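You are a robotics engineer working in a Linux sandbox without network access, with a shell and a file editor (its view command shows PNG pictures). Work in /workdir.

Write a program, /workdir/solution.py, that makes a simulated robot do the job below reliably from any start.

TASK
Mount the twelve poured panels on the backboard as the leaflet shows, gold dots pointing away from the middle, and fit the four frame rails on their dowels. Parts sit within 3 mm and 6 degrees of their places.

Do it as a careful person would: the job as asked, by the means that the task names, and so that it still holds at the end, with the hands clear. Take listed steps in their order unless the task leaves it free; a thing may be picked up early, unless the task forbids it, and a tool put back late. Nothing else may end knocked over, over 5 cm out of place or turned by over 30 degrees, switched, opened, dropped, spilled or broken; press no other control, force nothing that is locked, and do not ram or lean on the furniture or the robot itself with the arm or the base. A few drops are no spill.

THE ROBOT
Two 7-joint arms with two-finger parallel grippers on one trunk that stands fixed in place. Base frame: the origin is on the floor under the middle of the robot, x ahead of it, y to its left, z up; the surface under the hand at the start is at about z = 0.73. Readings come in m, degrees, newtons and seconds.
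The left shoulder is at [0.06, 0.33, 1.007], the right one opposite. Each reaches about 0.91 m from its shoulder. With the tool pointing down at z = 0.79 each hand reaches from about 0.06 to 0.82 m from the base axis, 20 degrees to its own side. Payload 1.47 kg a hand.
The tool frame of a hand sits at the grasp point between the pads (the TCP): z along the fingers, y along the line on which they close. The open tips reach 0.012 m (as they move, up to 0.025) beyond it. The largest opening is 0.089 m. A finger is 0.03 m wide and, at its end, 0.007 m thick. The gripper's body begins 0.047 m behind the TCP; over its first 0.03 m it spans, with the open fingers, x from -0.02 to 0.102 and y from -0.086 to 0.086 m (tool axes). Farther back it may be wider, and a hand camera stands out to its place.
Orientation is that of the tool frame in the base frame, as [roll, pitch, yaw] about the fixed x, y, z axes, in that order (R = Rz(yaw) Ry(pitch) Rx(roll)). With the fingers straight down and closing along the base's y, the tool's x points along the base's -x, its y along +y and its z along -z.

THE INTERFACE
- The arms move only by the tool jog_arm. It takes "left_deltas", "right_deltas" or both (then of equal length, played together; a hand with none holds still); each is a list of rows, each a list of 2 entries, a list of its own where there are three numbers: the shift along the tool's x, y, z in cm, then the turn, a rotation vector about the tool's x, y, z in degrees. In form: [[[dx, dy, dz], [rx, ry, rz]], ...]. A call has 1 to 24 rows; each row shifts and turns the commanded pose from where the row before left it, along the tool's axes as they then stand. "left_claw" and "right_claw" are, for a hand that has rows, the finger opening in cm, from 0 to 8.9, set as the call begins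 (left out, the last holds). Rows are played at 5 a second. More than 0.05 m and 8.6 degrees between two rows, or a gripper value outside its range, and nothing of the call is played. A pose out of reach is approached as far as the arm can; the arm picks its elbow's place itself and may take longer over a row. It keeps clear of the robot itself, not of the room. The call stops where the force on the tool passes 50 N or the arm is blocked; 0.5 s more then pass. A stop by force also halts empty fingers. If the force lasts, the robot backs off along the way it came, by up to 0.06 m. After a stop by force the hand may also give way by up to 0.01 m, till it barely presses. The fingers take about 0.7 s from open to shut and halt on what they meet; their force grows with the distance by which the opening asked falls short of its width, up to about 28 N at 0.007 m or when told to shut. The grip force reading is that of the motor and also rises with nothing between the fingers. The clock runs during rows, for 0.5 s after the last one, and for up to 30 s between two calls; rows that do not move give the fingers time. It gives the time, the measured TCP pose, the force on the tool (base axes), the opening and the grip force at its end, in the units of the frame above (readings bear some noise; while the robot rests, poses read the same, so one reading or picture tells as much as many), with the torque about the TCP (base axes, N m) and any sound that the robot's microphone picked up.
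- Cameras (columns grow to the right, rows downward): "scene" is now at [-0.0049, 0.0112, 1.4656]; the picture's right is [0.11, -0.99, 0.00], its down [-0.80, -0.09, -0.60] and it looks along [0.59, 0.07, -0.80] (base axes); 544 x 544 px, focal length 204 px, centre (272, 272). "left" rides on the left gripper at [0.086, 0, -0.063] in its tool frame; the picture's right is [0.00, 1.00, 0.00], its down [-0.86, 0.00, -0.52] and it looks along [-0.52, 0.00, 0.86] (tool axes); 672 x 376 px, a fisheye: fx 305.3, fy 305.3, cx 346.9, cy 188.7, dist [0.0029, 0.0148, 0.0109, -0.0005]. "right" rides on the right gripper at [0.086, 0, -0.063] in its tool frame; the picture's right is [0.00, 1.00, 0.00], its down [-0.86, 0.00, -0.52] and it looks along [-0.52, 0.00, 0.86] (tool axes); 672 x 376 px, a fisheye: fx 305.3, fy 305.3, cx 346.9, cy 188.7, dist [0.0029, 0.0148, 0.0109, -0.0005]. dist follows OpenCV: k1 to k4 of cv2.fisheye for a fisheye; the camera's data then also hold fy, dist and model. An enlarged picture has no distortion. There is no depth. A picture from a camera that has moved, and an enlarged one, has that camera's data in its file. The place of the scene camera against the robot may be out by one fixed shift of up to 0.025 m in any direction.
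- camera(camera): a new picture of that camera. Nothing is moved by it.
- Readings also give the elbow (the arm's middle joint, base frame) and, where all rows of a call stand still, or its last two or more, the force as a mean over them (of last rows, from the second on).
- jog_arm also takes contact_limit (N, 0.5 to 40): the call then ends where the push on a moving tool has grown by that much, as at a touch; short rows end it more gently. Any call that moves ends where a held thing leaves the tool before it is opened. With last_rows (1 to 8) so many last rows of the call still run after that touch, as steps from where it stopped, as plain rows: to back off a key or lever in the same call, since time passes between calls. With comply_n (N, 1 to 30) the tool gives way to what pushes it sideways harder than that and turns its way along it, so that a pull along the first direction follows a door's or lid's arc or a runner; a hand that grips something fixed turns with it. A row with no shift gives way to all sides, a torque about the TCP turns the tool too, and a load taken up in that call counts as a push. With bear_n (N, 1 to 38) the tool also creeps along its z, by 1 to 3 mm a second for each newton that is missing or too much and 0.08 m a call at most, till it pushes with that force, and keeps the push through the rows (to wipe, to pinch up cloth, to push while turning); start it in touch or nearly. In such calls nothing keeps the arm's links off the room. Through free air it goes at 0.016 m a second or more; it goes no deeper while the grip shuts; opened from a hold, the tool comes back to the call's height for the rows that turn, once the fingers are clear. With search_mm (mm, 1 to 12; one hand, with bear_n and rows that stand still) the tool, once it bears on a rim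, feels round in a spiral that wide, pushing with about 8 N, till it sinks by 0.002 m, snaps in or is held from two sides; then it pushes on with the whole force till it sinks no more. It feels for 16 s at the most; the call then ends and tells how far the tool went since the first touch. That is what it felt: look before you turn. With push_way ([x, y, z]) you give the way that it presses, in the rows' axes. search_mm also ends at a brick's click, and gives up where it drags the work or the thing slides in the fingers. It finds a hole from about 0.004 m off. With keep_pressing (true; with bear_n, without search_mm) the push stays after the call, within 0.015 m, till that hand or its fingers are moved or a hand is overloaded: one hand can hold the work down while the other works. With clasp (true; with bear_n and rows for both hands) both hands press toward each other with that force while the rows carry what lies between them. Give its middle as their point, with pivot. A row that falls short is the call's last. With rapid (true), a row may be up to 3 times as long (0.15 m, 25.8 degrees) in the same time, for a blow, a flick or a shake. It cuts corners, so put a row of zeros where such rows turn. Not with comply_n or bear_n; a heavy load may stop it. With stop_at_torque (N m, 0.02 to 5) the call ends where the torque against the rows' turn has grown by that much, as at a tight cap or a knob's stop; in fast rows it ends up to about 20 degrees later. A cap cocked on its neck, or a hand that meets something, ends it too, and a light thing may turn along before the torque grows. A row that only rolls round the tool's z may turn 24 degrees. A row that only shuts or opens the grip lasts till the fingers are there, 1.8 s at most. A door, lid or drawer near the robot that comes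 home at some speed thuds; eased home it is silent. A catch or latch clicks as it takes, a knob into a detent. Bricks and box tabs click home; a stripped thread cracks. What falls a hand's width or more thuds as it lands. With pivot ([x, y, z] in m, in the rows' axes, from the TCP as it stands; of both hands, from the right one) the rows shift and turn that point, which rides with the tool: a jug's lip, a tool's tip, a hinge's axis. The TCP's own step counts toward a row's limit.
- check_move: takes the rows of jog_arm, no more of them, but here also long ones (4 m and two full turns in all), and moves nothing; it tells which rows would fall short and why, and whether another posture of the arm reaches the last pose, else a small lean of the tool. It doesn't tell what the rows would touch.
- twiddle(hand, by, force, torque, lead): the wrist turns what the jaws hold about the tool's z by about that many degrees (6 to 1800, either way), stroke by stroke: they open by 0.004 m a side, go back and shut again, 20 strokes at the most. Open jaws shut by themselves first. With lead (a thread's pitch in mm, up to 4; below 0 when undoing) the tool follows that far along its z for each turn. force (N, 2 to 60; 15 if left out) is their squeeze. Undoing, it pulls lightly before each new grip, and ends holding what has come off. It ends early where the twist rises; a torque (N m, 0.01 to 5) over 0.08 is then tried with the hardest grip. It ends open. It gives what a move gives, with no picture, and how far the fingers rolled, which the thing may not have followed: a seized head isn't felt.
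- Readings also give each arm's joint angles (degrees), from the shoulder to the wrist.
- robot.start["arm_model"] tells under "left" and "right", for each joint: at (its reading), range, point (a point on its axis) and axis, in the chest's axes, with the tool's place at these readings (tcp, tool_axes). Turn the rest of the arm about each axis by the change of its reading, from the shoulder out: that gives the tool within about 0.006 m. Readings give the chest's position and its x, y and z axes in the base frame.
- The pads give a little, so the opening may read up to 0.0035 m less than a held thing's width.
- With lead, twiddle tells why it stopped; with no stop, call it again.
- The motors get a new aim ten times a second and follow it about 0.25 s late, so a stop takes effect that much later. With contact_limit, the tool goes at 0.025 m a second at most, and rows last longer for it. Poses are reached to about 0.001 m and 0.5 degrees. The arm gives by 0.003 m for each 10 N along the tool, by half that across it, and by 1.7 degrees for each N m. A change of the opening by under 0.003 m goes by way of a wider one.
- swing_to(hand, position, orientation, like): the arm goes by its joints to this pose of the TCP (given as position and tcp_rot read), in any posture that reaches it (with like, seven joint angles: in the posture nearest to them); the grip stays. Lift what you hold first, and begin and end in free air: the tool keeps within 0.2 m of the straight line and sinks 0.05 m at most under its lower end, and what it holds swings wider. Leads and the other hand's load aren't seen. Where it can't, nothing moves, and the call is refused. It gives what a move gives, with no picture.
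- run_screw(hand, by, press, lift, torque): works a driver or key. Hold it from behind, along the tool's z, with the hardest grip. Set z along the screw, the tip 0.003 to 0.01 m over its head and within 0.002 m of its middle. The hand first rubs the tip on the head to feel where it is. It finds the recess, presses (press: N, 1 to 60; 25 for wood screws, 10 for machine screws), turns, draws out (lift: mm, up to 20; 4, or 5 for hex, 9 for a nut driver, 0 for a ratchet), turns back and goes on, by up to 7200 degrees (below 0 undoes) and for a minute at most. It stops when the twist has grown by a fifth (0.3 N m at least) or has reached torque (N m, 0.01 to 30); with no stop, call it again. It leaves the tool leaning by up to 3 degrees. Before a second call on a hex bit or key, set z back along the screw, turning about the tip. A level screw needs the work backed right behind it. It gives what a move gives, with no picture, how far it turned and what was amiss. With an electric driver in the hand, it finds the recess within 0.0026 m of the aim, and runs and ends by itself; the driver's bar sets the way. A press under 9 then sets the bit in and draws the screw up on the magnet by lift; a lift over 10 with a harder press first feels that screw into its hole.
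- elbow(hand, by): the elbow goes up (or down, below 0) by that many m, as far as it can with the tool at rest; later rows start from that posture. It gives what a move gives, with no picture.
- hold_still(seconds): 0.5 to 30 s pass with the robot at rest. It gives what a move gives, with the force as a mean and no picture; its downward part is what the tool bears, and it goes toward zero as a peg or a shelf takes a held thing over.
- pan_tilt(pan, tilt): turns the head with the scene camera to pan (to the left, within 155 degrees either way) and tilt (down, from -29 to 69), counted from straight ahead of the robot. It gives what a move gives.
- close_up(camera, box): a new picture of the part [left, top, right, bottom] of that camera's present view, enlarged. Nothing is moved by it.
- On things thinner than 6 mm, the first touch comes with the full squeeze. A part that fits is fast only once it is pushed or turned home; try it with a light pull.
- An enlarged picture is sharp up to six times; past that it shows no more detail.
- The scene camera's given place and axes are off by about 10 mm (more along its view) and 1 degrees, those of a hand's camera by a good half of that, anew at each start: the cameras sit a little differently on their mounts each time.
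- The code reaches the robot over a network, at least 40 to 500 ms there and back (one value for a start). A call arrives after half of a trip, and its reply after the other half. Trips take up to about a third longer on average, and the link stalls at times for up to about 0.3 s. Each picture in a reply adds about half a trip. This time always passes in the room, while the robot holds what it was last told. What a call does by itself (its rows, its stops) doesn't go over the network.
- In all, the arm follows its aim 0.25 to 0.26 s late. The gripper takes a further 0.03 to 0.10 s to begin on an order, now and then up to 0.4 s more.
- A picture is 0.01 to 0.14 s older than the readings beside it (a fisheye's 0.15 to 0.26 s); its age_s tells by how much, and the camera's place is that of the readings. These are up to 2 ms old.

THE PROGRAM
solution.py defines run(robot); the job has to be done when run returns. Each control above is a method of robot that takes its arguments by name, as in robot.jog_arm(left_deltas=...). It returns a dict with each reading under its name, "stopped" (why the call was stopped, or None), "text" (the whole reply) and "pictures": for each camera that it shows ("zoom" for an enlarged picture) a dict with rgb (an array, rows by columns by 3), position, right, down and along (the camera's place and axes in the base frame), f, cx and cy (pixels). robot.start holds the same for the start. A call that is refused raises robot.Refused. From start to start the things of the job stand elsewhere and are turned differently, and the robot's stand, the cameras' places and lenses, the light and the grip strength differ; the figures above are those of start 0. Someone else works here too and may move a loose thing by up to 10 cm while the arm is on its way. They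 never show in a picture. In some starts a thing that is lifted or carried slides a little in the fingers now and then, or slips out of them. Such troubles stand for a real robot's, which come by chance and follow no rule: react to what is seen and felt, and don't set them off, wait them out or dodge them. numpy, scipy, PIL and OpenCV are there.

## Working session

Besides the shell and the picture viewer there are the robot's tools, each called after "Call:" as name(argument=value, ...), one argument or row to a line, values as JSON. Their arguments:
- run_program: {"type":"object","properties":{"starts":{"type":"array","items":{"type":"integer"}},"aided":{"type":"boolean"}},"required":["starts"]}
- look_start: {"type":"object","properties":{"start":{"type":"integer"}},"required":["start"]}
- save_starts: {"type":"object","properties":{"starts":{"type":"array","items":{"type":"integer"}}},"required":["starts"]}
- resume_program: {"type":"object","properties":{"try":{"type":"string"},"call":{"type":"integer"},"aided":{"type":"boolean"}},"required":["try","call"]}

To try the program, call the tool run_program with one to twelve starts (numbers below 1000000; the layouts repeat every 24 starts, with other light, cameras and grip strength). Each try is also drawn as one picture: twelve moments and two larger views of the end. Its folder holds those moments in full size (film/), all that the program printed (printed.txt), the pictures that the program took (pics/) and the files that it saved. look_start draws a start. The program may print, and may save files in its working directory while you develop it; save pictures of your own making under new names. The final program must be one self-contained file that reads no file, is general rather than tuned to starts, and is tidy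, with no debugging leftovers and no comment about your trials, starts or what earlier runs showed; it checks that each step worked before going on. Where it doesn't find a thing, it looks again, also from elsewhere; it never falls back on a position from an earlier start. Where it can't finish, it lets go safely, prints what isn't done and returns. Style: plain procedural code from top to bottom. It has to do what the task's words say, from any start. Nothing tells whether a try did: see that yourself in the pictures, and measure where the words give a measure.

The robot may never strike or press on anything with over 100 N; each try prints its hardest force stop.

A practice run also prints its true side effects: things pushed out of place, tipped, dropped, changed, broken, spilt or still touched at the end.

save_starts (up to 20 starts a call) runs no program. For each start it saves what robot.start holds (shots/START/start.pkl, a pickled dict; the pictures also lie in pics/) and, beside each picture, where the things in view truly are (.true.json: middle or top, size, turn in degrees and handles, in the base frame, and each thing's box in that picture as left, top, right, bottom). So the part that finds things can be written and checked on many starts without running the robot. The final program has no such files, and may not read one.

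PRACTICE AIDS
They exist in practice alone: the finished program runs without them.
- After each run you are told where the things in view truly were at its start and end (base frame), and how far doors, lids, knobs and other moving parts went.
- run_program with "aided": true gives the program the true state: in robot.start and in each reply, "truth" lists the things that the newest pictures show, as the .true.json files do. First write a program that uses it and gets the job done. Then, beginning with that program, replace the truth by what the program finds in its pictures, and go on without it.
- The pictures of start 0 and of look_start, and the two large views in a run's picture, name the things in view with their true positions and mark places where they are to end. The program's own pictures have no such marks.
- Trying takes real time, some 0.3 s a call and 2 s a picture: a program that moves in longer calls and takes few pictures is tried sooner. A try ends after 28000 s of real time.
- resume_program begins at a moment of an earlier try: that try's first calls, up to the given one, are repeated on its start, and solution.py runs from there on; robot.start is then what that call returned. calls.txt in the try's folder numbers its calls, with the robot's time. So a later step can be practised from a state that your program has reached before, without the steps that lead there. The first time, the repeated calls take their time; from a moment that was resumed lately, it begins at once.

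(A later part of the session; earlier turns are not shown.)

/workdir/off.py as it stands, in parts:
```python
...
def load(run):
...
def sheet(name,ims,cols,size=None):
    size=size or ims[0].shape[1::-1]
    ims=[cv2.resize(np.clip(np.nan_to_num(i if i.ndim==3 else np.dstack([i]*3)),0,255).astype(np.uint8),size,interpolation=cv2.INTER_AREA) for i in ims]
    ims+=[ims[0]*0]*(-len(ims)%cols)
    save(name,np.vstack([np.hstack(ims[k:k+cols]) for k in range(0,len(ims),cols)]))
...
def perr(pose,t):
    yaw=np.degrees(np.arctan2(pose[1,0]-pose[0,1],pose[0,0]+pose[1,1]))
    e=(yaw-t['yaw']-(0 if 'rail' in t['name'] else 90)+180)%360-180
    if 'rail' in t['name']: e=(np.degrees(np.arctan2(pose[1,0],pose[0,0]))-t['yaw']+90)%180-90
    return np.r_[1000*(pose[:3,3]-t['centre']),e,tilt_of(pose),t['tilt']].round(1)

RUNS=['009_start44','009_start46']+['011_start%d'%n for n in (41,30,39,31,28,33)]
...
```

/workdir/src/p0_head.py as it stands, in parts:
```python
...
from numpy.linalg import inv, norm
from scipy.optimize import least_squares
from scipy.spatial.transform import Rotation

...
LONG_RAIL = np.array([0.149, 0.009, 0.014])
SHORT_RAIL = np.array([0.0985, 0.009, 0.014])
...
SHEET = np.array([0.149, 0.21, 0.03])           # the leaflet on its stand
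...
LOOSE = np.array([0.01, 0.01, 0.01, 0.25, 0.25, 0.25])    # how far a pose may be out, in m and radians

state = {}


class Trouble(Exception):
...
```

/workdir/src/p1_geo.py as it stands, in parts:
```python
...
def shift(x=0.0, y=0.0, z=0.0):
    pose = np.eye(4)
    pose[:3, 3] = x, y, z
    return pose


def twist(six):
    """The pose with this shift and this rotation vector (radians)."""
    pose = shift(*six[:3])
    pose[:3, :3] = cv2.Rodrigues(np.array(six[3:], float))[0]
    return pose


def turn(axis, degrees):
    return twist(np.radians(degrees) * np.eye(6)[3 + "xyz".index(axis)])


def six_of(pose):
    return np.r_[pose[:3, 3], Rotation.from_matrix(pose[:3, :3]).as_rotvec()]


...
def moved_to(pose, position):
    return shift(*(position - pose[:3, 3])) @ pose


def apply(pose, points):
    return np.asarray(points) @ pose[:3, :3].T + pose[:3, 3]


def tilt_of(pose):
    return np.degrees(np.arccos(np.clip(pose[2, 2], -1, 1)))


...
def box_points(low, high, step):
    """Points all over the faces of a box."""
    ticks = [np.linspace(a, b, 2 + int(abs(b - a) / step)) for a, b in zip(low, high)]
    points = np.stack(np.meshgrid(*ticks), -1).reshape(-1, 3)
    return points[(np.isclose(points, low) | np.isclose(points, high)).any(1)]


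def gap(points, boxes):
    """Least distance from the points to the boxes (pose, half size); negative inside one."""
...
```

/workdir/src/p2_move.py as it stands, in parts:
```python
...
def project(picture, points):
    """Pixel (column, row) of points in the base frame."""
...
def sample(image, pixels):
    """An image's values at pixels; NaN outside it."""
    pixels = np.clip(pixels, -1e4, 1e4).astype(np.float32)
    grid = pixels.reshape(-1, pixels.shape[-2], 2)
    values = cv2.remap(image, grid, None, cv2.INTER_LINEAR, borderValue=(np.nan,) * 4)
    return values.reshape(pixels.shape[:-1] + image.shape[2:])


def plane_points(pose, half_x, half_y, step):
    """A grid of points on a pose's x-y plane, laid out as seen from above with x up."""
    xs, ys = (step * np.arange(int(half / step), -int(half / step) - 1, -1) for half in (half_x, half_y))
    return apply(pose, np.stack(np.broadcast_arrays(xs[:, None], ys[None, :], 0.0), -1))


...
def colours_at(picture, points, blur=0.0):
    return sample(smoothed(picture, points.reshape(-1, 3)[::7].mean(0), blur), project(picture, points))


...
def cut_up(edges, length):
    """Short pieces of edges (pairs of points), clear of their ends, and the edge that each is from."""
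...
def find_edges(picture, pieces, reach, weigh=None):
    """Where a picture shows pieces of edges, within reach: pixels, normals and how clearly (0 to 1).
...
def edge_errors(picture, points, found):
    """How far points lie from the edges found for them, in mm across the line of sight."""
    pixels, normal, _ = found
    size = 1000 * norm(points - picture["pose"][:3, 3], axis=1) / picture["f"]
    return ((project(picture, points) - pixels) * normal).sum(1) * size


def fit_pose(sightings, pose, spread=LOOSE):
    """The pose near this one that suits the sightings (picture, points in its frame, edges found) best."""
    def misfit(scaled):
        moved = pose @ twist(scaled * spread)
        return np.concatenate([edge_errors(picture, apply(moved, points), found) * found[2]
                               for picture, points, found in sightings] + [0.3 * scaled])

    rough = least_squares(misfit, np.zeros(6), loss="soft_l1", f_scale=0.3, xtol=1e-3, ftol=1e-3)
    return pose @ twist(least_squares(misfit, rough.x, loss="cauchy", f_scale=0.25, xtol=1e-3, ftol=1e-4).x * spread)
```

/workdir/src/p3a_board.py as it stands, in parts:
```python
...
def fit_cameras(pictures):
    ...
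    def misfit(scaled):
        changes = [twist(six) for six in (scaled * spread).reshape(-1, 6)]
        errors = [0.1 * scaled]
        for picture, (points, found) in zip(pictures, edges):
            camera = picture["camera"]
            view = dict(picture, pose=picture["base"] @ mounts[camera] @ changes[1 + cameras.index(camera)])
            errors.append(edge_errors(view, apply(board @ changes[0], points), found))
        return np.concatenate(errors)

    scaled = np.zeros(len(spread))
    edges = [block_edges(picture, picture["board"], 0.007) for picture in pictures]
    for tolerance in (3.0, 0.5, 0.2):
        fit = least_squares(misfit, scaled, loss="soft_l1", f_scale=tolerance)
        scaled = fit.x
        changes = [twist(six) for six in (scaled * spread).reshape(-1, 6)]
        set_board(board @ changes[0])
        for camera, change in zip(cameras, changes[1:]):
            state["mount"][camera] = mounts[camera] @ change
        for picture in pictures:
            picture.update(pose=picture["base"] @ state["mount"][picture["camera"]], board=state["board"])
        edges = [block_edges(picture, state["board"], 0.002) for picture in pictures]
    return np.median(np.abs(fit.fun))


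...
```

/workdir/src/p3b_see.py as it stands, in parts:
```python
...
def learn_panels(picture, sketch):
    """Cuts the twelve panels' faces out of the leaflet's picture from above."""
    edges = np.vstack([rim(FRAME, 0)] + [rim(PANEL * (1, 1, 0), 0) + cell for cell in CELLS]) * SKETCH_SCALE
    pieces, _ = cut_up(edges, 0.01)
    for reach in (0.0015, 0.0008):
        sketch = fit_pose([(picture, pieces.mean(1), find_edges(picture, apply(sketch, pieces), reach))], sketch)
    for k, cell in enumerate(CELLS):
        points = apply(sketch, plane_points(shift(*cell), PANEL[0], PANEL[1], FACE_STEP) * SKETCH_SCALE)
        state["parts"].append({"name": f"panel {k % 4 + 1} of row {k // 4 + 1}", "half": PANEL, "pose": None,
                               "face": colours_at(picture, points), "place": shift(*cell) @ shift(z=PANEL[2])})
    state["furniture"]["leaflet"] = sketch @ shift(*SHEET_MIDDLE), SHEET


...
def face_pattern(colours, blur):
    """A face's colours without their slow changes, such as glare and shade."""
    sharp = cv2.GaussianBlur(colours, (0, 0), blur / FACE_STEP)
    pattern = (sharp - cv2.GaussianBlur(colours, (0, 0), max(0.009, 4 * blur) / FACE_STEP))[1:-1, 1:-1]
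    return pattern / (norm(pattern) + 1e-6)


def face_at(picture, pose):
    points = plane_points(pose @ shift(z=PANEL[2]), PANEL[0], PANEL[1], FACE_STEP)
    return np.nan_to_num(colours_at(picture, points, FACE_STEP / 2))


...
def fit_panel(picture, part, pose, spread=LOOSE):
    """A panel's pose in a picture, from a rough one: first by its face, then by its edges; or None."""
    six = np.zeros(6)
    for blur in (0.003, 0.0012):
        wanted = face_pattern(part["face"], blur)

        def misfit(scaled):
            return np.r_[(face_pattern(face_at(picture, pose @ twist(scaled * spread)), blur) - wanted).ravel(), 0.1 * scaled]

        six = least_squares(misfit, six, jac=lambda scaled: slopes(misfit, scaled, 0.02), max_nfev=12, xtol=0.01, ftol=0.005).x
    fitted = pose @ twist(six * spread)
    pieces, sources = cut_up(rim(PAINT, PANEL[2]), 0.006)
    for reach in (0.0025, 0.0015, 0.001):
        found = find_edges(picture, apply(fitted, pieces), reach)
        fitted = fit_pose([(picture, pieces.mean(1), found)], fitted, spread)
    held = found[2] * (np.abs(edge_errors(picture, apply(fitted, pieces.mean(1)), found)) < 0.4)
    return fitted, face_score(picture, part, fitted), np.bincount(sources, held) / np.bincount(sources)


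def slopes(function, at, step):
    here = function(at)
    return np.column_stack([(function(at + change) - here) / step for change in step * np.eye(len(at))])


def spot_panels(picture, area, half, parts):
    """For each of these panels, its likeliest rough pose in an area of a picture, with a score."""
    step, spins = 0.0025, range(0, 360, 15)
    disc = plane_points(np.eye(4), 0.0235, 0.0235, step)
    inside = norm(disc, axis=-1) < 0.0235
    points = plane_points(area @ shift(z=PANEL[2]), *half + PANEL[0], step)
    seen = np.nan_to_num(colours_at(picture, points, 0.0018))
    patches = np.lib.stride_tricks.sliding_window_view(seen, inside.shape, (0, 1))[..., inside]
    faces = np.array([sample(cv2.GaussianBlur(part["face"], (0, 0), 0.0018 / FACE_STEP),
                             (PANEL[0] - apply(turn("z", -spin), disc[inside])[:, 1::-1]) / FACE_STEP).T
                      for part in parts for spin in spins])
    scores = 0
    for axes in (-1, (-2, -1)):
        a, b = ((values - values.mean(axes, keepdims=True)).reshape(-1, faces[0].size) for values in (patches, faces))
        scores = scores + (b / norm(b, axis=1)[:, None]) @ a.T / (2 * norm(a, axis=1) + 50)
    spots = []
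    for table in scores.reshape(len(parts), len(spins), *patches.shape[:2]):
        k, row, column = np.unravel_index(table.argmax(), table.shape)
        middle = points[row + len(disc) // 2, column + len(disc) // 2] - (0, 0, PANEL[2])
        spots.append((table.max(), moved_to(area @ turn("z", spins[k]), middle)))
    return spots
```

View /workdir/v/a.png

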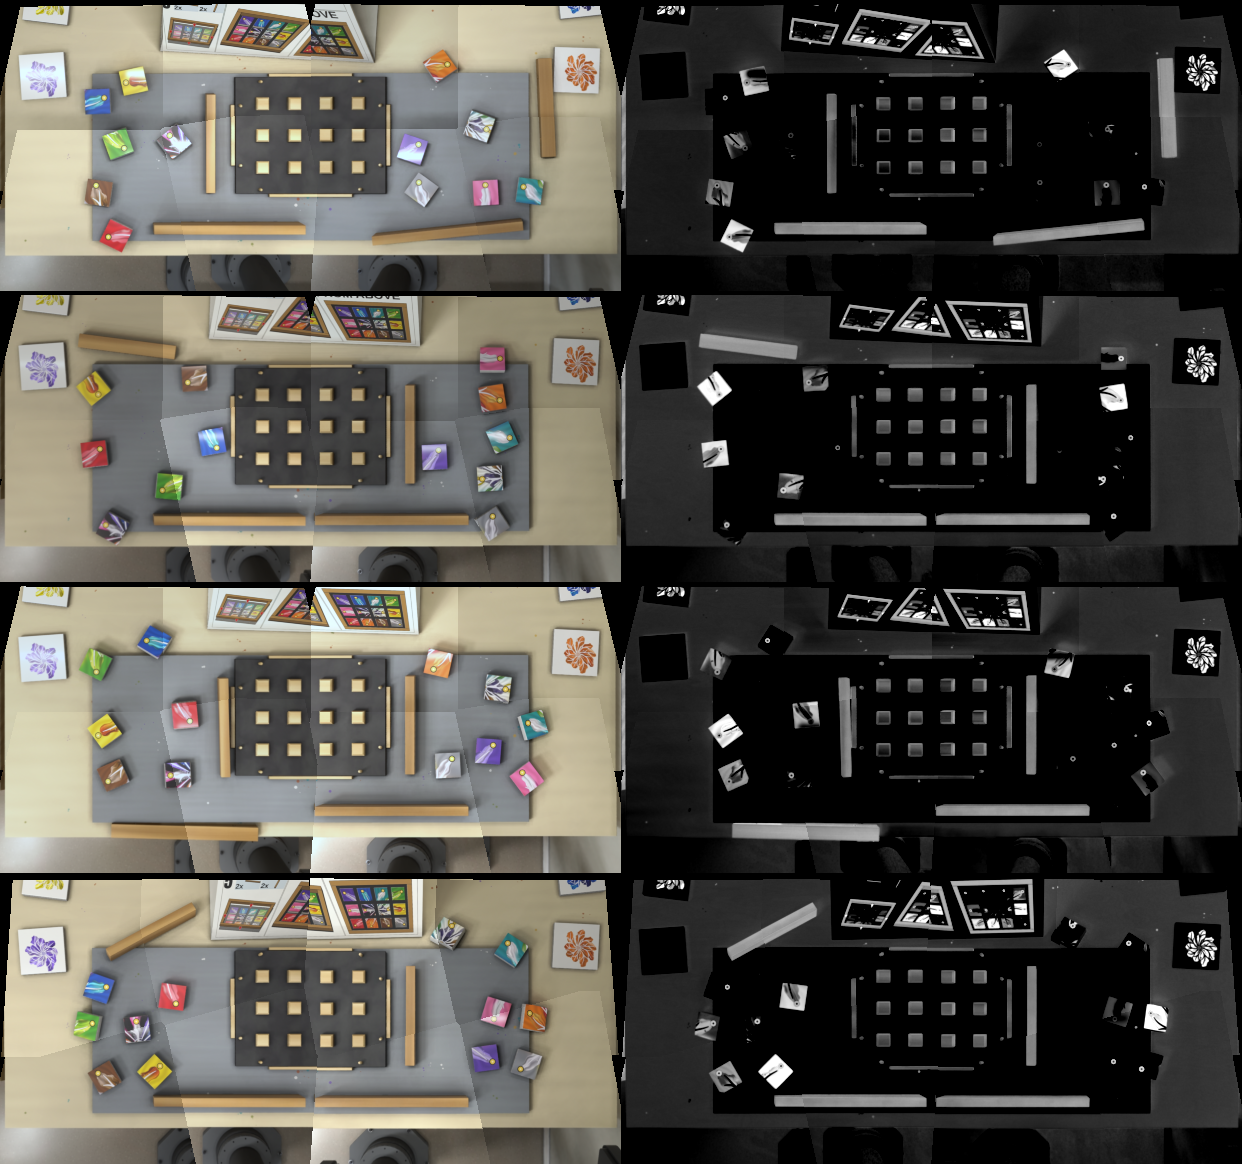

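```bash
cd /workdir && export OMP_NUM_THREADS=1 OPENBLAS_NUM_THREADS=1 && cat > src/p3c_rails.py <<'E'

# ---------------------------------------------------------------- rails

def woodiness(colours):
    """About 1 for the rails' wood, 0.2 for the table's and below 0 for greys."""
    return (0.85 - (colours[..., 2] + 2) / (colours[..., 0] + 2)) / 0.3


def box_edges(half, eye):
    """The edges of a box's faces that are seen from eye, each with its face to the right, and which are creases."""
    edges, creases = [], []
    for normal, out in itertools.permutations(np.vstack([np.eye(3), -np.eye(3)]), 2):
        if normal @ out == 0 and normal @ eye > abs(normal @ half):
            middle, way = (normal + out) * half, np.cross(out, normal) * half
            edges.append((middle - way, middle + way))
            creases.append(out @ eye > abs(out @ half))
    return np.array(edges), np.array(creases)


def rail_edges(picture, half, pose, reach):
    """A sighting (picture, points, edges found) of a rail near a pose, and which points are on its ends."""
    edges, creases = box_edges(half, apply(inv(pose), picture["pose"][:3, 3]))
    pieces, sources = cut_up(edges, 0.012)
    crease = creases[sources][:, None]

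    def weigh(right, left):
        inside, outside = woodiness(right), woodiness(left)
        rating = np.where(crease, (np.minimum(inside, outside) + 0.1) * (reach < 0.005), np.minimum(inside, 1) - outside)
        return np.clip(rating / 0.3, 0, 1) * (inside > -0.1)

    found = find_edges(picture, apply(pose, pieces), reach, weigh)
    shown = ~np.isnan(colours_at(picture, apply(pose, pieces))).any((1, 2))
    return (picture, pieces.mean(1)[shown], [values[shown] for values in found])


def fit_rail(pictures, half, pose, spread=LOOSE, reach=0.012):
    """A rail's pose in pictures, from a rough one; how much of its length and of its better end is borne out."""
    rough = pose
    while reach > 0.001:
        sightings = [rail_edges(picture, half, pose, reach) for picture in pictures]
        pose = fit_pose(sightings, rough, spread, start=pose, tolerance=max(0.25, 150 * reach))
        reach /= 1.7
    points = np.vstack([points for _, points, _ in sightings])
    held = np.concatenate([found[2] * (np.abs(edge_errors(picture, apply(pose, points), found)) < 0.6)
                           for picture, points, found in sightings])
    shares = [held[chosen].sum() / (chosen.sum() + 1) for chosen in
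              (np.abs(points[:, 0]) < half[0] - 1e-6, points[:, 0] >= half[0] - 1e-6, -points[:, 0] >= half[0] - 1e-6)]
    return pose, shares[0], max(shares[1:])


def fit_lying_rail(pictures, half, pose):
    """Like fit_rail for a rail that lies about, either on a narrow side or on a broad one."""
    level = moved_to(turn("z", np.degrees(np.arctan2(pose[1, 0], pose[0, 0]))) @ turn("y", -np.degrees(np.arcsin(pose[2, 0]))), pose[:3, 3])
    fits = [fit_rail(pictures, half, level @ turn("x", roll), LYING) for roll in (0, 90)]
    return max(fits, key=lambda fit: fit[1] + 0.3 * fit[2])


def spot_rails(pictures, half, hidden):
    """Rough poses of rails of one length in the pictures, the likeliest first; boxes in hidden are left out."""
    step, area = 0.002, state["board"] @ shift(-0.02, 0, 0.002)
    points = plane_points(area, 0.32, 0.62, step)
    wood, slant = np.zeros(points.shape[:2], np.float32), np.full(points.shape[:2], np.inf)
    for picture in pictures:
        seen, sight = woodiness(colours_at(picture, points, step / 2)), points - picture["pose"][:3, 3]
        here = norm(sight[..., :2], axis=-1) / -sight[..., 2]
        better = (here < slant) & ~np.isnan(seen)
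        wood[better], slant[better] = np.clip(seen[better], 0, 1), here[better]
    for pose, size in hidden:
        wood[(np.abs(apply(inv(pose), points)) < size + (0.002, 0.002, 0.02)).all(-1)] = 0
    spots, reach = [], int(half[0] / step)
    for yaw in range(0, 180, 2):
        turned = plane_points(area @ turn("z", yaw), 0.7, 0.7, step)
        flat = np.nan_to_num(sample(wood, (apply(inv(area), points[0, 0]) - apply(inv(area), turned))[..., 1::-1] / step))
        quarter, whole, end = (cv2.blur(flat, size) for size in ((7, reach // 2), (3, 2 * reach), (7, 3)))
        score = (np.min([np.roll(quarter, k * reach // 4, 0) for k in (-3, -1, 1, 3)], 0)
                 - np.minimum(np.roll(whole, 12, 1), np.roll(whole, -12, 1))
                 + 0.15 * sum(np.roll(end, sign * (reach - 3), 0) - np.roll(end, sign * (reach + 4), 0) for sign in (1, -1)))
        for row, column in zip(*np.nonzero((score == cv2.dilate(score, np.ones((31, 15)))) & (score > 0.2))):
            spots.append((score[row, column], moved_to(area @ turn("z", yaw), turned[row, column])))
    poses = []
    for _, pose in sorted(spots, key=lambda spot: -spot[0]):
        if all(gap(pose[None, :3, 3], [(other, half * 0.8)]) > 0.008 for other in poses):
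            poses.append(pose)
    return poses[:5]

E
python - <<'E'
p='src/p2_move.py'; s=open(p).read()
a=s.index('def fit_pose')
s=s[:a]+'''def fit_pose(sightings, guess, spread, start, tolerance=0.25):
    """The pose near a guess that best suits sightings (picture, points in its frame, edges found)."""
    def misfit(scaled):
        pose = guess @ twist(scaled * spread)
        return np.concatenate([edge_errors(picture, apply(pose, points), found) * found[2] / tolerance
                               for picture, points, found in sightings] + [scaled])

    scaled = six_of(inv(guess) @ start) / spread
    for loss in ("soft_l1", "cauchy"):
        scaled = least_squares(misfit, scaled, loss=loss, ftol=1e-3, max_nfev=20).x
    return guess @ twist(scaled * spread)

'''
open(p,'w').write(s)
p='src/p3b_see.py'; s=open(p).read()
s=s.replace("apply(sketch, pieces), reach))], sketch)","apply(sketch, pieces), reach))],\n                          sketch, LOOSE, sketch)")
s=s.replace("found)], fitted, spread)","found)], pose, spread, fitted)")
open(p,'w').write(s)
p='src/p0_head.py'; s=open(p).read()
s=s.replace('''\n\nstate = {}''','''\nLYING = np.array([0.01, 0.01, 0.01, 0.05, 0.05, 0.05])\n\nstate = {}''')
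open(p,'w').write(s)
E
cat >> off.py <<'E'
def rerr(pose,R):
    t=min([t for t in R['truth'] if 'rail' in t['name']],key=lambda t:norm(pose[:3,3]-t['centre']))
    e=1000*(pose[:3,3]-t['centre']); ax=pose[:3,0]
    return f"{t['name'][:5]} al{e@ax:5.1f} ac{e@np.cross([0,0,1],ax):5.1f} z{e[2]:5.1f} yaw{perr(pose,t)[3]:5.1f} tilt {tilt_of(pose):3.0f}/{t['tilt']:3.0f}"
E
cat > t.py <<'E'
exec(open('off.py').read())
for run in [RUNS[int(k)] for k in sys.argv[1:]]:
    R=load(run); S=[p for p in R['pics'] if p['tag']=='survey']; print(run)
    hidden=[(p['pose'],p['half']) for p in state['parts'][:12]]+[(state['furniture']['leaflet'][0],SHEET)]
    for half,name in ((LONG_RAIL,'long'),(SHORT_RAIL,'short')):
        t0=time.time(); spots=spot_rails(S,half,hidden); t1=time.time(); fits=[]
        for pose in spots:
            P=[p for p in S if np.mean(~np.isnan(colours_at(p,apply(pose,box_points(-half,half,0.03)))))>0.25]
            fits.append(fit_lying_rail(P,half,pose))
        fits.sort(key=lambda f:-f[1]-0.3*f[2])
        V=[p for p in R['pics'] if p['tag']==name]
        for f in fits[:2]:
            hidden.append((f[0],half+0.004))
            pair=min((V[:2],V[2:]),key=lambda v:norm(project(v[0],f[0][:3,3])-336)+1000*norm(v[0]['pose'][:3,3]-f[0][:3,3]))
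            g=fit_lying_rail(pair,half,f[0])
            print('  ',rerr(f[0],R),f'{f[1]:.2f} {f[2]:.2f} |',rerr(g[0],R)[6:],f'{g[1]:.2f} {g[2]:.2f}')
        print('   others',[(round(f[1],2),round(f[2],2)) for f in fits[2:]],f'{t1-t0:.0f}s {time.time()-t1:.0f}s')
E
(python t.py 0 1 2 3 > o1.txt 2>&1 & python t.py 4 5 6 7 > o2.txt 2>&1; wait); cat o1.txt o2.txt | sed 's/np.float64//g'
```

```text
009_start44
   long  al -2.9 ac  4.5 z -1.7 yaw -0.1 tilt  90/  0 0.24 0.34 | al -2.9 ac  4.5 z -1.7 yaw -0.1 tilt  90/  0 0.16 0.22
   long  al  1.6 ac  1.8 z -1.7 yaw -0.1 tilt  90/  0 0.26 0.24 | al  1.6 ac  1.8 z -1.7 yaw -0.1 tilt   0/  0 0.22 0.22
   others [((0.11), (0.0)), ((0.03), (0.0)), ((0.02), (0.0))] 6s 2s
   short al -4.4 ac  1.7 z -1.7 yaw -0.1 tilt   0/  0 0.25 0.00 | al -4.4 ac  1.7 z -1.7 yaw -0.1 tilt  90/  0 0.36 0.12
   short al-150.3 ac-79.6 z -1.7 yaw 89.9 tilt  90/  0 0.08 0.07 | al-150.3 ac-79.6 z -1.7 yaw 89.9 tilt  90/  0 0.20 0.03
   others [((0.05), (0.18)), ((0.03), (0.2)), ((0.08), (0.02))] 6s 1s
009_start46
   long  al -3.2 ac  0.9 z -0.9 yaw -0.1 tilt   0/  0 0.88 0.07 | al -3.2 ac  0.9 z -0.9 yaw -0.1 tilt   0/  0 0.47 0.19
   long  al  2.8 ac  1.3 z -0.9 yaw -0.1 tilt   0/  0 0.83 0.20 | al  2.8 ac  1.3 z -0.9 yaw -0.1 tilt   0/  0 0.49 0.19
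   others [((0.16), (0.06)), ((0.03), (0.23)), ((0.0), (0.0))] 5s 1s
   short al205.6 ac-140.7 z -0.9 yaw 89.9 tilt   0/  0 0.41 0.01 | al205.6 ac-140.7 z -0.9 yaw 89.9 tilt   0/  0 0.02 0.29
   short al -3.3 ac  1.6 z -0.9 yaw -0.1 tilt   0/  0 0.13 0.48 | al -3.3 ac  1.6 z -0.9 yaw -0.1 tilt  90/  0 0.33 0.42
   others [((0.23), (0.05)), ((0.0), (0.31)), ((0.0), (0.04))] 5s 1s
011_start41
   long  al  2.9 ac  0.9 z -3.1 yaw -0.1 tilt   0/  0 0.51 0.40 | al  2.9 ac  0.9 z -3.1 yaw -0.1 tilt   0/  0 0.46 0.23
   long  al  0.6 ac -4.2 z 12.9 yaw -1.1 tilt  90/ 90 0.32 0.01 | al  0.6 ac -4.2 z 12.9 yaw -1.1 tilt  90/ 90 0.16 0.00
   others [((0.04), (0.4)), ((0.11), (0.15)), ((0.01), (0.15))] 5s 1s
   short al -2.9 ac -0.3 z -3.1 yaw -0.1 tilt   0/  0 0.39 0.16 | al -2.9 ac -0.3 z -3.1 yaw -0.1 tilt   0/  0 0.47 0.02
   short al -0.5 ac -3.3 z -3.1 yaw -1.1 tilt   0/  0 0.13 0.79 | al -0.5 ac -3.3 z -3.1 yaw -1.1 tilt  90/  0 0.29 0.24
   others [((0.08), (0.0)), ((0.06), (0.0)), ((0.03), (0.0))] 5s 1s
011_start30
   long  al  2.7 ac  0.8 z -1.1 yaw  0.1 tilt   0/  0 0.96 0.04 | al  2.7 ac  0.8 z -1.1 yaw  0.1 tilt   0/  0 0.51 0.23
   long  al -3.3 ac  1.1 z -1.1 yaw  0.1 tilt  90/  0 0.33 0.37 | al -3.3 ac  1.1 z -1.1 yaw  0.1 tilt   0/  0 0.49 0.22
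   others [((0.1), (0.1)), ((0.11), (0.0)), ((0.04), (0.0))] 5s 1s
   short al  0.2 ac  5.6 z  2.9 yaw -0.9 tilt  90/  8 0.18 0.37 | al  0.2 ac  5.6 z  2.9 yaw -0.9 tilt  90/  8 0.22 0.01
   short al  1.2 ac -2.1 z -1.1 yaw  0.1 tilt   0/  0 0.16 0.00 | al  1.2 ac -2.1 z -1.1 yaw  0.1 tilt  90/  0 0.25 0.00
   others [((0.06), (0.15)), ((0.11), (0.0)), ((0.03), (0.0))] 5s 1s
011_start39
   long  al -3.0 ac -0.8 z -1.5 yaw  1.0 tilt   0/  0 0.37 0.00 | al -3.0 ac -0.8 z -1.5 yaw  1.0 tilt   0/  0 0.29 0.14
   long  al -3.0 ac -3.1 z -1.5 yaw -0.0 tilt  90/  0 0.24 0.27 | al -3.0 ac -3.1 z -1.5 yaw -0.0 tilt  90/  0 0.16 0.22
   others [((0.23), (0.04)), ((0.1), (0.02)), ((0.0), (0.0))] 6s 2s
   short al  3.7 ac  2.8 z -1.5 yaw -1.0 tilt  90/  0 0.23 0.34 | al  3.7 ac  2.8 z -1.5 yaw -1.0 tilt  90/  0 0.16 0.20
   short al192.9 ac -2.1 z -1.5 yaw-81.0 tilt   0/  0 0.22 0.00 | al192.9 ac -2.1 z -1.5 yaw-81.0 tilt  90/  0 0.00 0.00
   others [((0.06), (0.0)), ((0.01), (0.13)), ((0.02), (0.01))] 6s 1s
011_start31
   short al-126.4 ac286.7 z -1.1 yaw 89.9 tilt   0/  0 0.39 0.00 | al-126.4 ac286.7 z -1.1 yaw 89.9 tilt   0/  0 0.00 0.00
   long  al -2.8 ac  4.7 z -1.1 yaw -0.1 tilt  90/  0 0.27 0.28 | al -2.8 ac  4.7 z -1.1 yaw -0.1 tilt  90/  0 0.03 0.00
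   others [((0.23), (0.11)), ((0.14), (0.08)), ((0.06), (0.07))] 5s 2s
   short al  2.7 ac  0.4 z -1.1 yaw -0.1 tilt   0/  0 0.83 0.00 | al  2.7 ac  0.4 z -1.1 yaw -0.1 tilt   0/  0 0.66 0.00
   short al -0.2 ac  0.7 z -1.1 yaw -0.1 tilt   0/  0 0.49 0.75 | al -0.2 ac  0.7 z -1.1 yaw -0.1 tilt   0/  0 0.44 0.44
   others [((0.17), (0.23)), ((0.21), (0.07)), ((0.13), (0.07))] 5s 1s
011_start28
   long  al -4.9 ac -7.3 z  9.7 yaw -2.1 tilt   0/  0 0.38 0.16 | al -4.9 ac -7.3 z  9.7 yaw -2.1 tilt   0/  0 0.15 0.00
   long  al  2.6 ac  1.0 z -1.3 yaw  1.9 tilt   0/  0 0.29 0.00 | al  2.6 ac  1.0 z -1.3 yaw  1.9 tilt   0/  0 0.22 0.00
   others [((0.15), (0.02)), ((0.15), (0.01)), ((0.02), (0.0))] 5s 1s
   short al -2.3 ac  0.3 z -1.3 yaw -0.1 tilt   0/  0 0.86 0.07 | al -2.3 ac  0.3 z -1.3 yaw -0.1 tilt   0/  0 0.47 0.22
   short al -3.1 ac -2.2 z -1.3 yaw -0.1 tilt   0/  0 0.48 0.07 | al -3.1 ac -2.2 z -1.3 yaw -0.1 tilt  90/  0 0.26 0.31
   others [((0.18), (0.0)), ((0.03), (0.26)), ((0.05), (0.01))] 5s 1s
011_start33
   long  al  3.0 ac  3.1 z -1.9 yaw -0.1 tilt  90/  0 0.24 0.29 | al  3.0 ac  3.1 z -1.9 yaw -0.1 tilt  90/  0 0.29 0.02
   long  al -3.0 ac -3.2 z -1.9 yaw -0.1 tilt  90/  0 0.24 0.23 | al -3.0 ac -3.2 z -1.9 yaw -0.1 tilt  90/  0 0.07 0.00
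   others [((0.1), (0.07)), ((0.07), (0.0)), ((0.04), (0.0))] 5s 1s
   short al  2.9 ac -2.2 z -1.9 yaw -0.1 tilt   0/  0 0.48 0.00 | al  2.9 ac -2.2 z -1.9 yaw -0.1 tilt  90/  0 0.30 0.33
   short al  3.0 ac -0.8 z -1.9 yaw  2.9 tilt   0/  0 0.21 0.01 | al  3.0 ac -0.8 z -1.9 yaw  2.9 tilt  90/  0 0.16 0.31
   others [((0.08), (0.0)), ((0.04), (0.13)), ((0.0), (0.0))] 5s 1s
```

```bash
cd /workdir && export OMP_NUM_THREADS=1 OPENBLAS_NUM_THREADS=1 && python - <<'E'
p='src/p2_move.py'; s=open(p).read()
a=s.index('def fit_pose')
s=s[:a]+'''def solve(misfit, values, rounds=8, robust=True):
    """Least squares for errors and values that should both be small; errors well over 1 lose their weight."""
    for k in range(rounds):
        errors = misfit(values)
        slopes = np.column_stack([(misfit(values + change) - errors) / 0.01 for change in 0.01 * np.eye(len(values))])
        weighted = slopes.T * (1 + errors ** 2) ** (-robust * (0.5 if k < 3 else 1.0))
        values = values - np.linalg.solve(weighted @ slopes + np.eye(len(values)), weighted @ errors + values)
    return values


def fit_pose(sightings, guess, spread, start, tolerance=0.25):
    """The pose near a guess that best suits sightings (picture, points in its frame, edges found)."""
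    def misfit(scaled):
        pose = guess @ twist(scaled * spread)
        return np.concatenate([edge_errors(picture, apply(pose, points), found) * found[2] / tolerance
                               for picture, points, found in sightings])

    return guess @ twist(solve(misfit, six_of(inv(guess) @ start) / spread) * spread)

'''
open(p,'w').write(s)
p='src/p3b_see.py'; s=open(p).read()
a=s.index('        def misfit(scaled):\n            return np.r_[(face'); b=s.index('    fitted = pose @ twist(six')
s=s[:a]+'''        six = solve(lambda scaled: 10 * (face_pattern(face_at(picture, pose @ twist(scaled * spread)), blur) - wanted).ravel(),
                    six, robust=False)
'''+s[b:]
s=s.replace('''        wanted = face_pattern(part["face"], blur)

''','''        wanted = face_pattern(part["face"], blur)
''')
a=s.index('def slopes'); b=s.index('def spot_panels')
s=s[:a]+s[b:]
open(p,'w').write(s)
p='src/p3a_board.py'; s=open(p).read()
s=s.replace("        errors = [0.1 * scaled]\n","        errors = []\n").replace("        return np.concatenate(errors)\n","        return np.concatenate(errors) / tolerance\n")
s=s.replace('''        fit = least_squares(misfit, scaled, loss="soft_l1", f_scale=tolerance)
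        scaled = fit.x
''','''        scaled = solve(misfit, scaled, 5)
''').replace("return np.median(np.abs(fit.fun))","return tolerance * np.median(np.abs(misfit(scaled)))")
open(p,'w').write(s)
p='src/p0_head.py'; s=open(p).read()
s=s.replace("from scipy.optimize import least_squares\n","")
open(p,'w').write(s)
E
(python t.py 0 1 2 3 > o1.txt 2>&1 & python t.py 4 5 6 7 > o2.txt 2>&1; wait); cat o1.txt o2.txt | sed 's/np.float64//g; s/[()]//g'
```

```text
009_start44
   long  al -0.2 ac  0.3 z -1.6 yaw -0.2 tilt   0/  0 0.96 0.80 | al -0.1 ac  0.1 z  0.3 yaw -0.1 tilt   0/  0 0.90 0.09
   long  al -0.3 ac  0.7 z -1.5 yaw -0.5 tilt   1/  0 0.92 0.77 | al  1.1 ac  0.0 z  1.0 yaw -0.3 tilt   0/  0 0.85 0.89
   others [0.51, 0.67, 0.57, 0.02, 0.21, 0.0] 5s 2s
   short al -0.6 ac -0.7 z  1.5 yaw  0.7 tilt  90/ 90 0.86 0.80 | al -0.7 ac -0.4 z  1.1 yaw  0.1 tilt  89/ 90 0.83 0.78
   short al -0.2 ac -0.7 z -3.5 yaw -0.1 tilt   1/  0 0.77 0.65 | al  0.4 ac -0.2 z -0.2 yaw -0.2 tilt   0/  0 0.97 0.78
   others [0.31, 0.52, 0.23, 0.02, 0.08, 0.14] 5s 2s
009_start46
   long  al  0.2 ac  0.7 z -0.0 yaw  0.1 tilt   0/  0 0.98 0.78 | al -0.9 ac  0.2 z  0.8 yaw -0.0 tilt   0/  0 0.94 0.81
   long  al -0.6 ac  0.8 z -1.1 yaw -0.1 tilt   0/  0 0.91 0.74 | al -0.3 ac -0.0 z  0.2 yaw -0.1 tilt   0/  0 0.91 0.75
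   others [0.76, 0.18, 0.28, 0.45, 0.16, 0.0] 5s 2s
   short al -1.8 ac  1.2 z-13.0 yaw -0.1 tilt   2/  0 0.83 0.69 | al  0.6 ac -0.1 z  1.2 yaw -0.0 tilt   1/  0 0.90 0.89
   short al  0.3 ac -1.0 z  0.1 yaw -0.4 tilt  88/ 90 0.56 0.46 | al  0.2 ac -0.1 z  1.2 yaw -0.3 tilt  89/ 90 0.86 0.80
   others [0.64, 0.16, 0.28, 0.61, 0.16, 0.17] 5s 2s
011_start41
   long  al  0.7 ac  0.1 z -2.3 yaw  0.0 tilt   0/  0 0.92 0.76 | al  0.2 ac  0.0 z -1.3 yaw -0.1 tilt   0/  0 0.94 0.83
   long  al -0.4 ac -0.1 z -1.1 yaw -1.1 tilt  89/ 90 0.74 0.56 | al -1.3 ac  0.8 z -2.1 yaw -0.7 tilt  90/ 90 0.54 0.57
   others [0.48, 0.27, 0.35, 0.67, 0.3, 0.75] 5s 2s
   short al  1.5 ac -3.5 z 28.9 yaw  0.0 tilt   5/  0 0.85 0.87 | al  0.0 ac  6.7 z 16.3 yaw -0.0 tilt   2/  0 0.53 0.01
   short al  0.7 ac -5.1 z  4.6 yaw  0.5 tilt  91/  0 0.68 0.62 | al -0.5 ac -0.4 z -0.7 yaw  0.4 tilt   0/  0 0.82 0.89
   others [0.29, 0.45, 0.28, 0.02, 0.06, 0.02] 5s 1s
011_start30
   long  al  0.3 ac  0.7 z -1.1 yaw  0.1 tilt   0/  0 0.96 0.80 | al -0.8 ac  0.1 z  0.7 yaw  0.0 tilt   0/  0 0.89 0.85
   long  al -0.6 ac -0.0 z -1.0 yaw  0.0 tilt   1/  0 0.97 0.75 | al  0.2 ac  0.1 z  0.3 yaw  0.0 tilt   0/  0 0.96 0.82
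   others [0.81, 0.18, 0.51, 0.33, 0.46, 0.4] 5s 2s
   short al -1.0 ac -0.9 z -1.7 yaw  0.6 tilt   7/  8 0.96 0.83 | al -0.2 ac  0.3 z  0.3 yaw  0.5 tilt   7/  8 0.84 0.86
   short al -0.5 ac -0.4 z  3.7 yaw  0.1 tilt   3/  0 0.66 0.73 | al  0.1 ac -0.2 z  0.7 yaw -0.0 tilt   1/  0 0.90 0.67
   others [0.24, 0.56, 0.21, 0.0, 0.08, 0.0] 5s 2s
011_start39
   long  al -0.4 ac  0.6 z -1.3 yaw -0.1 tilt   0/  0 0.97 0.80 | al -0.3 ac  0.2 z -0.6 yaw -0.0 tilt   0/  0 0.94 0.72
   long  al -0.3 ac  0.4 z  1.1 yaw -0.1 tilt   1/  0 0.85 0.80 | al -0.5 ac  0.0 z  0.5 yaw  0.2 tilt   0/  0 0.80 0.62
   others [0.57, 0.06, 0.47, 0.07, 0.22, 0.0] 5s 2s
   short al  1.1 ac  1.3 z -3.8 yaw -0.0 tilt   1/  0 0.98 0.80 | al  0.1 ac  0.0 z -0.5 yaw  0.2 tilt   0/  0 0.98 0.89
   short al -0.9 ac -0.5 z -2.7 yaw -0.1 tilt   1/  0 0.71 0.82 | al  0.1 ac -0.2 z -0.3 yaw -0.1 tilt   0/  0 0.97 0.89
   others [0.25, 0.65, 0.23, 0.04, 0.05, 0.0] 5s 2s
011_start31
   long  al  0.6 ac  1.3 z -0.7 yaw -0.3 tilt   0/  0 0.96 0.76 | al  0.2 ac  0.4 z  0.4 yaw -0.3 tilt   0/  0 0.88 0.74
   long  al -0.1 ac  0.5 z -1.3 yaw -0.2 tilt   0/  0 0.92 0.74 | al -0.5 ac  0.1 z -0.2 yaw -0.2 tilt   0/  0 0.91 0.77
   others [0.54, 0.5, 0.19, 0.47, 0.15, 0.0] 5s 2s
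   short al  0.8 ac  0.1 z -5.0 yaw  0.1 tilt   2/  0 0.98 0.54 | al -0.2 ac  0.3 z -0.1 yaw  0.2 tilt   0/  0 0.88 0.83
   short al  2.2 ac -2.4 z-10.8 yaw  0.2 tilt   6/  0 0.65 0.67 | al -0.0 ac -0.0 z  0.3 yaw  0.4 tilt   0/  0 0.94 0.89
   others [0.15, 0.5, 0.15, 0.17, 0.07, 0.23] 5s 2s
011_start28
   long  al -0.2 ac  1.3 z -3.5 yaw  0.2 tilt   1/  0 0.99 0.80 | al  0.8 ac  0.0 z  0.7 yaw  0.5 tilt   0/  0 0.87 0.87
   long  al  0.2 ac  0.3 z -0.6 yaw  0.0 tilt   0/  0 0.88 0.77 | al  0.3 ac  0.1 z  0.3 yaw -0.2 tilt   0/  0 0.87 0.58
   others [0.6, 0.15, 0.43, 0.14, 0.2, 0.0] 5s 2s
   short al  0.2 ac  0.1 z -0.7 yaw -0.1 tilt   0/  0 0.90 0.91 | al -0.4 ac -0.1 z  0.4 yaw -0.2 tilt   0/  0 0.98 0.78
   short al -1.2 ac  1.0 z-12.8 yaw -0.1 tilt   2/  0 0.87 0.76 | al -0.2 ac -0.1 z  0.6 yaw -0.1 tilt   0/  0 0.89 0.67
   others [0.29, 0.52, 0.24, 0.03, 0.05, 0.35] 5s 2s
011_start33
   long  al -0.6 ac  0.5 z -1.8 yaw -0.1 tilt   0/  0 0.97 0.78 | al  0.1 ac -0.2 z -0.1 yaw -0.1 tilt   0/  0 0.94 0.84
   long  al  0.3 ac  0.5 z -1.3 yaw -0.0 tilt   0/  0 0.94 0.85 | al -0.3 ac  0.3 z -0.3 yaw -0.0 tilt   0/  0 0.93 0.72
   others [0.74, 0.11, 0.62, 0.4, 0.21, 0.0] 5s 2s
   short al -1.8 ac  1.6 z-17.6 yaw -0.2 tilt   1/  0 0.84 0.79 | al -0.2 ac -0.3 z -0.1 yaw -0.0 tilt   0/  0 0.95 0.89
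   short al -0.1 ac  0.8 z -3.3 yaw  0.1 tilt   1/  0 0.72 0.53 | al -0.5 ac  0.4 z  0.2 yaw  0.3 tilt   0/  0 0.99 0.78
   others [0.27, 0.6, 0.23, 0.03, 0.08, 0.16] 5s 2s
```

```bash
cd /workdir && export OMP_NUM_THREADS=1 OPENBLAS_NUM_THREADS=1 && python - <<'E'
p='src/p3c_rails.py'; s=open(p).read()
a=s.index('def fit_lying_rail'); b=s.index('def spot_rails')
s=s[:a]+'''def ground_under(point):
    """The height of the board, the mat or the table at a point."""
    boxes = [state["furniture"][name] for name in ("board", "mat", "table")]
    return max([pose[2, 3] + half[2] for pose, half in boxes
                if np.all(np.abs(apply(inv(pose), point))[:2] < half[:2])] + [boxes[2][0][2, 3] + boxes[2][1][2]])


def fit_lying_rail(pictures, half, pose):
    """Like fit_rail for a rail that lies about, on a narrow side or on a broad one."""
    level = turn("z", np.degrees(np.arctan2(pose[1, 0], pose[0, 0])))
    fits = [fit_rail(pictures, half, shift(*pose[:2, 3], ground_under(pose[:3, 3]) + height) @ level @ turn("x", roll), LYING)
            for roll, height in ((0, half[2]), (90, half[1]))]
    return max(fits, key=lambda fit: fit[1] + 0.3 * fit[2])


'''+s[b:]
s=s.replace('''    held = np.concatenate([found[2] * (np.abs(edge_errors(picture, apply(pose, points), found)) < 0.6)
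''','''    held = np.concatenate([found[2] * np.clip(2 - np.abs(edge_errors(picture, apply(pose, points), found)) / 0.5, 0, 1)
''')
open(p,'w').write(s)
p='src/p0_head.py'; s=open(p).read()
s=s.replace("LYING = np.array([0.01, 0.01, 0.01, 0.05, 0.05, 0.05])","LYING = np.array([0.01, 0.0007, 0.0007, 0.01, 0.01, 0.01])")
s=s.replace("LYING = np.array([0.01, 0.0007, 0.0007, 0.01, 0.01, 0.01])\n","")
open(p,'w').write(s)
p='src/p3c_rails.py'; s=open(p).read()
s=s.replace('''    fits = [fit_rail(pictures, half, shift(*pose[:2, 3], ground_under(pose[:3, 3]) + height) @ level @ turn("x", roll), LYING)
            for roll, height in ((0, half[2]), (90, half[1]))]
''','''    level[:3, 3] = *pose[:2, 3], ground_under(pose[:3, 3])
    fits = [fit_rail(pictures, half, level @ shift(z=half[2]), np.array([0.01, 0.01, 0.0005, 0.005, 0.01, 0.05])),
            fit_rail(pictures, half, level @ shift(z=half[1]) @ turn("x", 90), np.array([0.01, 0.0005, 0.01, 0.005, 0.05, 0.01]))]
''')
open(p,'w').write(s)
E
(python t.py 0 1 2 3 > o1.txt 2>&1 & python t.py 4 5 6 7 > o2.txt 2>&1; wait); cat o1.txt o2.txt | sed 's/np.float64//g; s/[()]//g' | grep -v others | awk '/start/ || /short/ || / 90/'
cat > t2.py <<'E'
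exec(open('off.py').read())
ims=[]
for run in RUNS[:3]:
    R=load(run)
    for part in state['parts'][12:]:
        if tilt_of(part['pose'])>60:
            V=sorted([p for p in R['pics'] if p['tag']==part['name']],key=lambda p:norm(p['pose'][:3,3]-part['pose'][:3,3]))[:2]
            ims+=[p['rgb'] for p in V]
sheet('a',ims,3,(480,480))
E
python t2.py
```

```text
009_start44
   short al -0.8 ac -1.1 z  0.1 yaw  0.5 tilt  90/ 90 0.86 0.61 | al -1.2 ac -0.4 z  1.1 yaw  0.1 tilt  90/ 90 0.84 0.89
   short al  0.1 ac -0.5 z -0.6 yaw -0.1 tilt   1/  0 0.77 0.69 | al  0.4 ac -0.2 z -0.1 yaw -0.2 tilt   0/  0 0.98 0.86
009_start46
   short al -0.4 ac  0.1 z  0.8 yaw -0.0 tilt   1/  0 0.75 0.76 | al  0.6 ac -0.0 z  1.2 yaw -0.0 tilt   0/  0 0.94 0.89
   short al  0.3 ac -0.5 z  0.9 yaw -0.4 tilt  90/ 90 0.64 0.58 | al  0.3 ac  0.0 z  1.1 yaw -0.3 tilt  89/ 90 0.89 0.80
011_start41
   long  al  0.1 ac  0.1 z -1.1 yaw -0.8 tilt  90/ 90 0.77 0.57 | al -1.2 ac  0.8 z -2.0 yaw -0.7 tilt  90/ 90 0.55 0.61
   short al  0.1 ac -0.5 z -1.2 yaw  0.5 tilt   1/  0 0.78 0.89 | al -0.6 ac -0.3 z -0.7 yaw  0.4 tilt   0/  0 0.86 0.89
   short al  0.4 ac  0.3 z -1.4 yaw -0.1 tilt   0/  0 0.80 0.77 | al  0.1 ac -0.2 z -1.5 yaw -0.1 tilt   1/  0 0.93 0.78
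011_start30
   short al -0.2 ac -0.4 z  1.3 yaw -0.2 tilt   0/  0 0.78 0.74 | al  0.2 ac -0.2 z  0.7 yaw -0.0 tilt   0/  0 0.94 0.84
   short al -0.8 ac -3.8 z -6.2 yaw -0.3 tilt   0/  8 0.57 0.51 | al -0.1 ac -0.4 z -5.3 yaw  0.9 tilt   1/  8 0.47 0.52
011_start39
   short al  0.5 ac  0.5 z -0.1 yaw  0.4 tilt   0/  0 0.97 0.81 | al  0.0 ac  0.1 z -0.4 yaw  0.2 tilt   0/  0 0.98 0.89
   short al -0.3 ac -0.2 z  0.2 yaw -0.1 tilt   0/  0 0.67 0.71 | al  0.1 ac -0.1 z -0.2 yaw -0.1 tilt   0/  0 0.98 0.89
011_start31
   short al  0.1 ac  0.1 z  0.5 yaw  0.2 tilt   0/  0 0.94 0.77 | al -0.1 ac  0.3 z -0.1 yaw  0.2 tilt   0/  0 0.90 0.83
   short al  0.1 ac  0.0 z  1.2 yaw  0.3 tilt   1/  0 0.74 0.74 | al  0.0 ac -0.0 z  0.2 yaw  0.4 tilt   0/  0 0.97 0.89
011_start28
   short al  0.4 ac -0.0 z -0.3 yaw -0.1 tilt   0/  0 0.90 0.92 | al -0.5 ac -0.1 z  0.4 yaw -0.2 tilt   0/  0 0.98 0.88
   short al  0.3 ac -0.1 z  0.4 yaw -0.1 tilt   1/  0 0.81 0.77 | al -0.3 ac -0.1 z  0.6 yaw -0.1 tilt   0/  0 0.94 0.89
011_start33
   short al  0.1 ac  0.6 z -1.1 yaw  0.4 tilt   0/  0 0.78 0.64 | al -0.5 ac  0.4 z  0.2 yaw  0.3 tilt   0/  0 0.98 0.85
   short al  0.0 ac -0.1 z -0.2 yaw -0.1 tilt   1/  0 0.69 0.77 | al -0.2 ac -0.3 z -0.1 yaw -0.0 tilt   0/  0 0.97 0.85
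```

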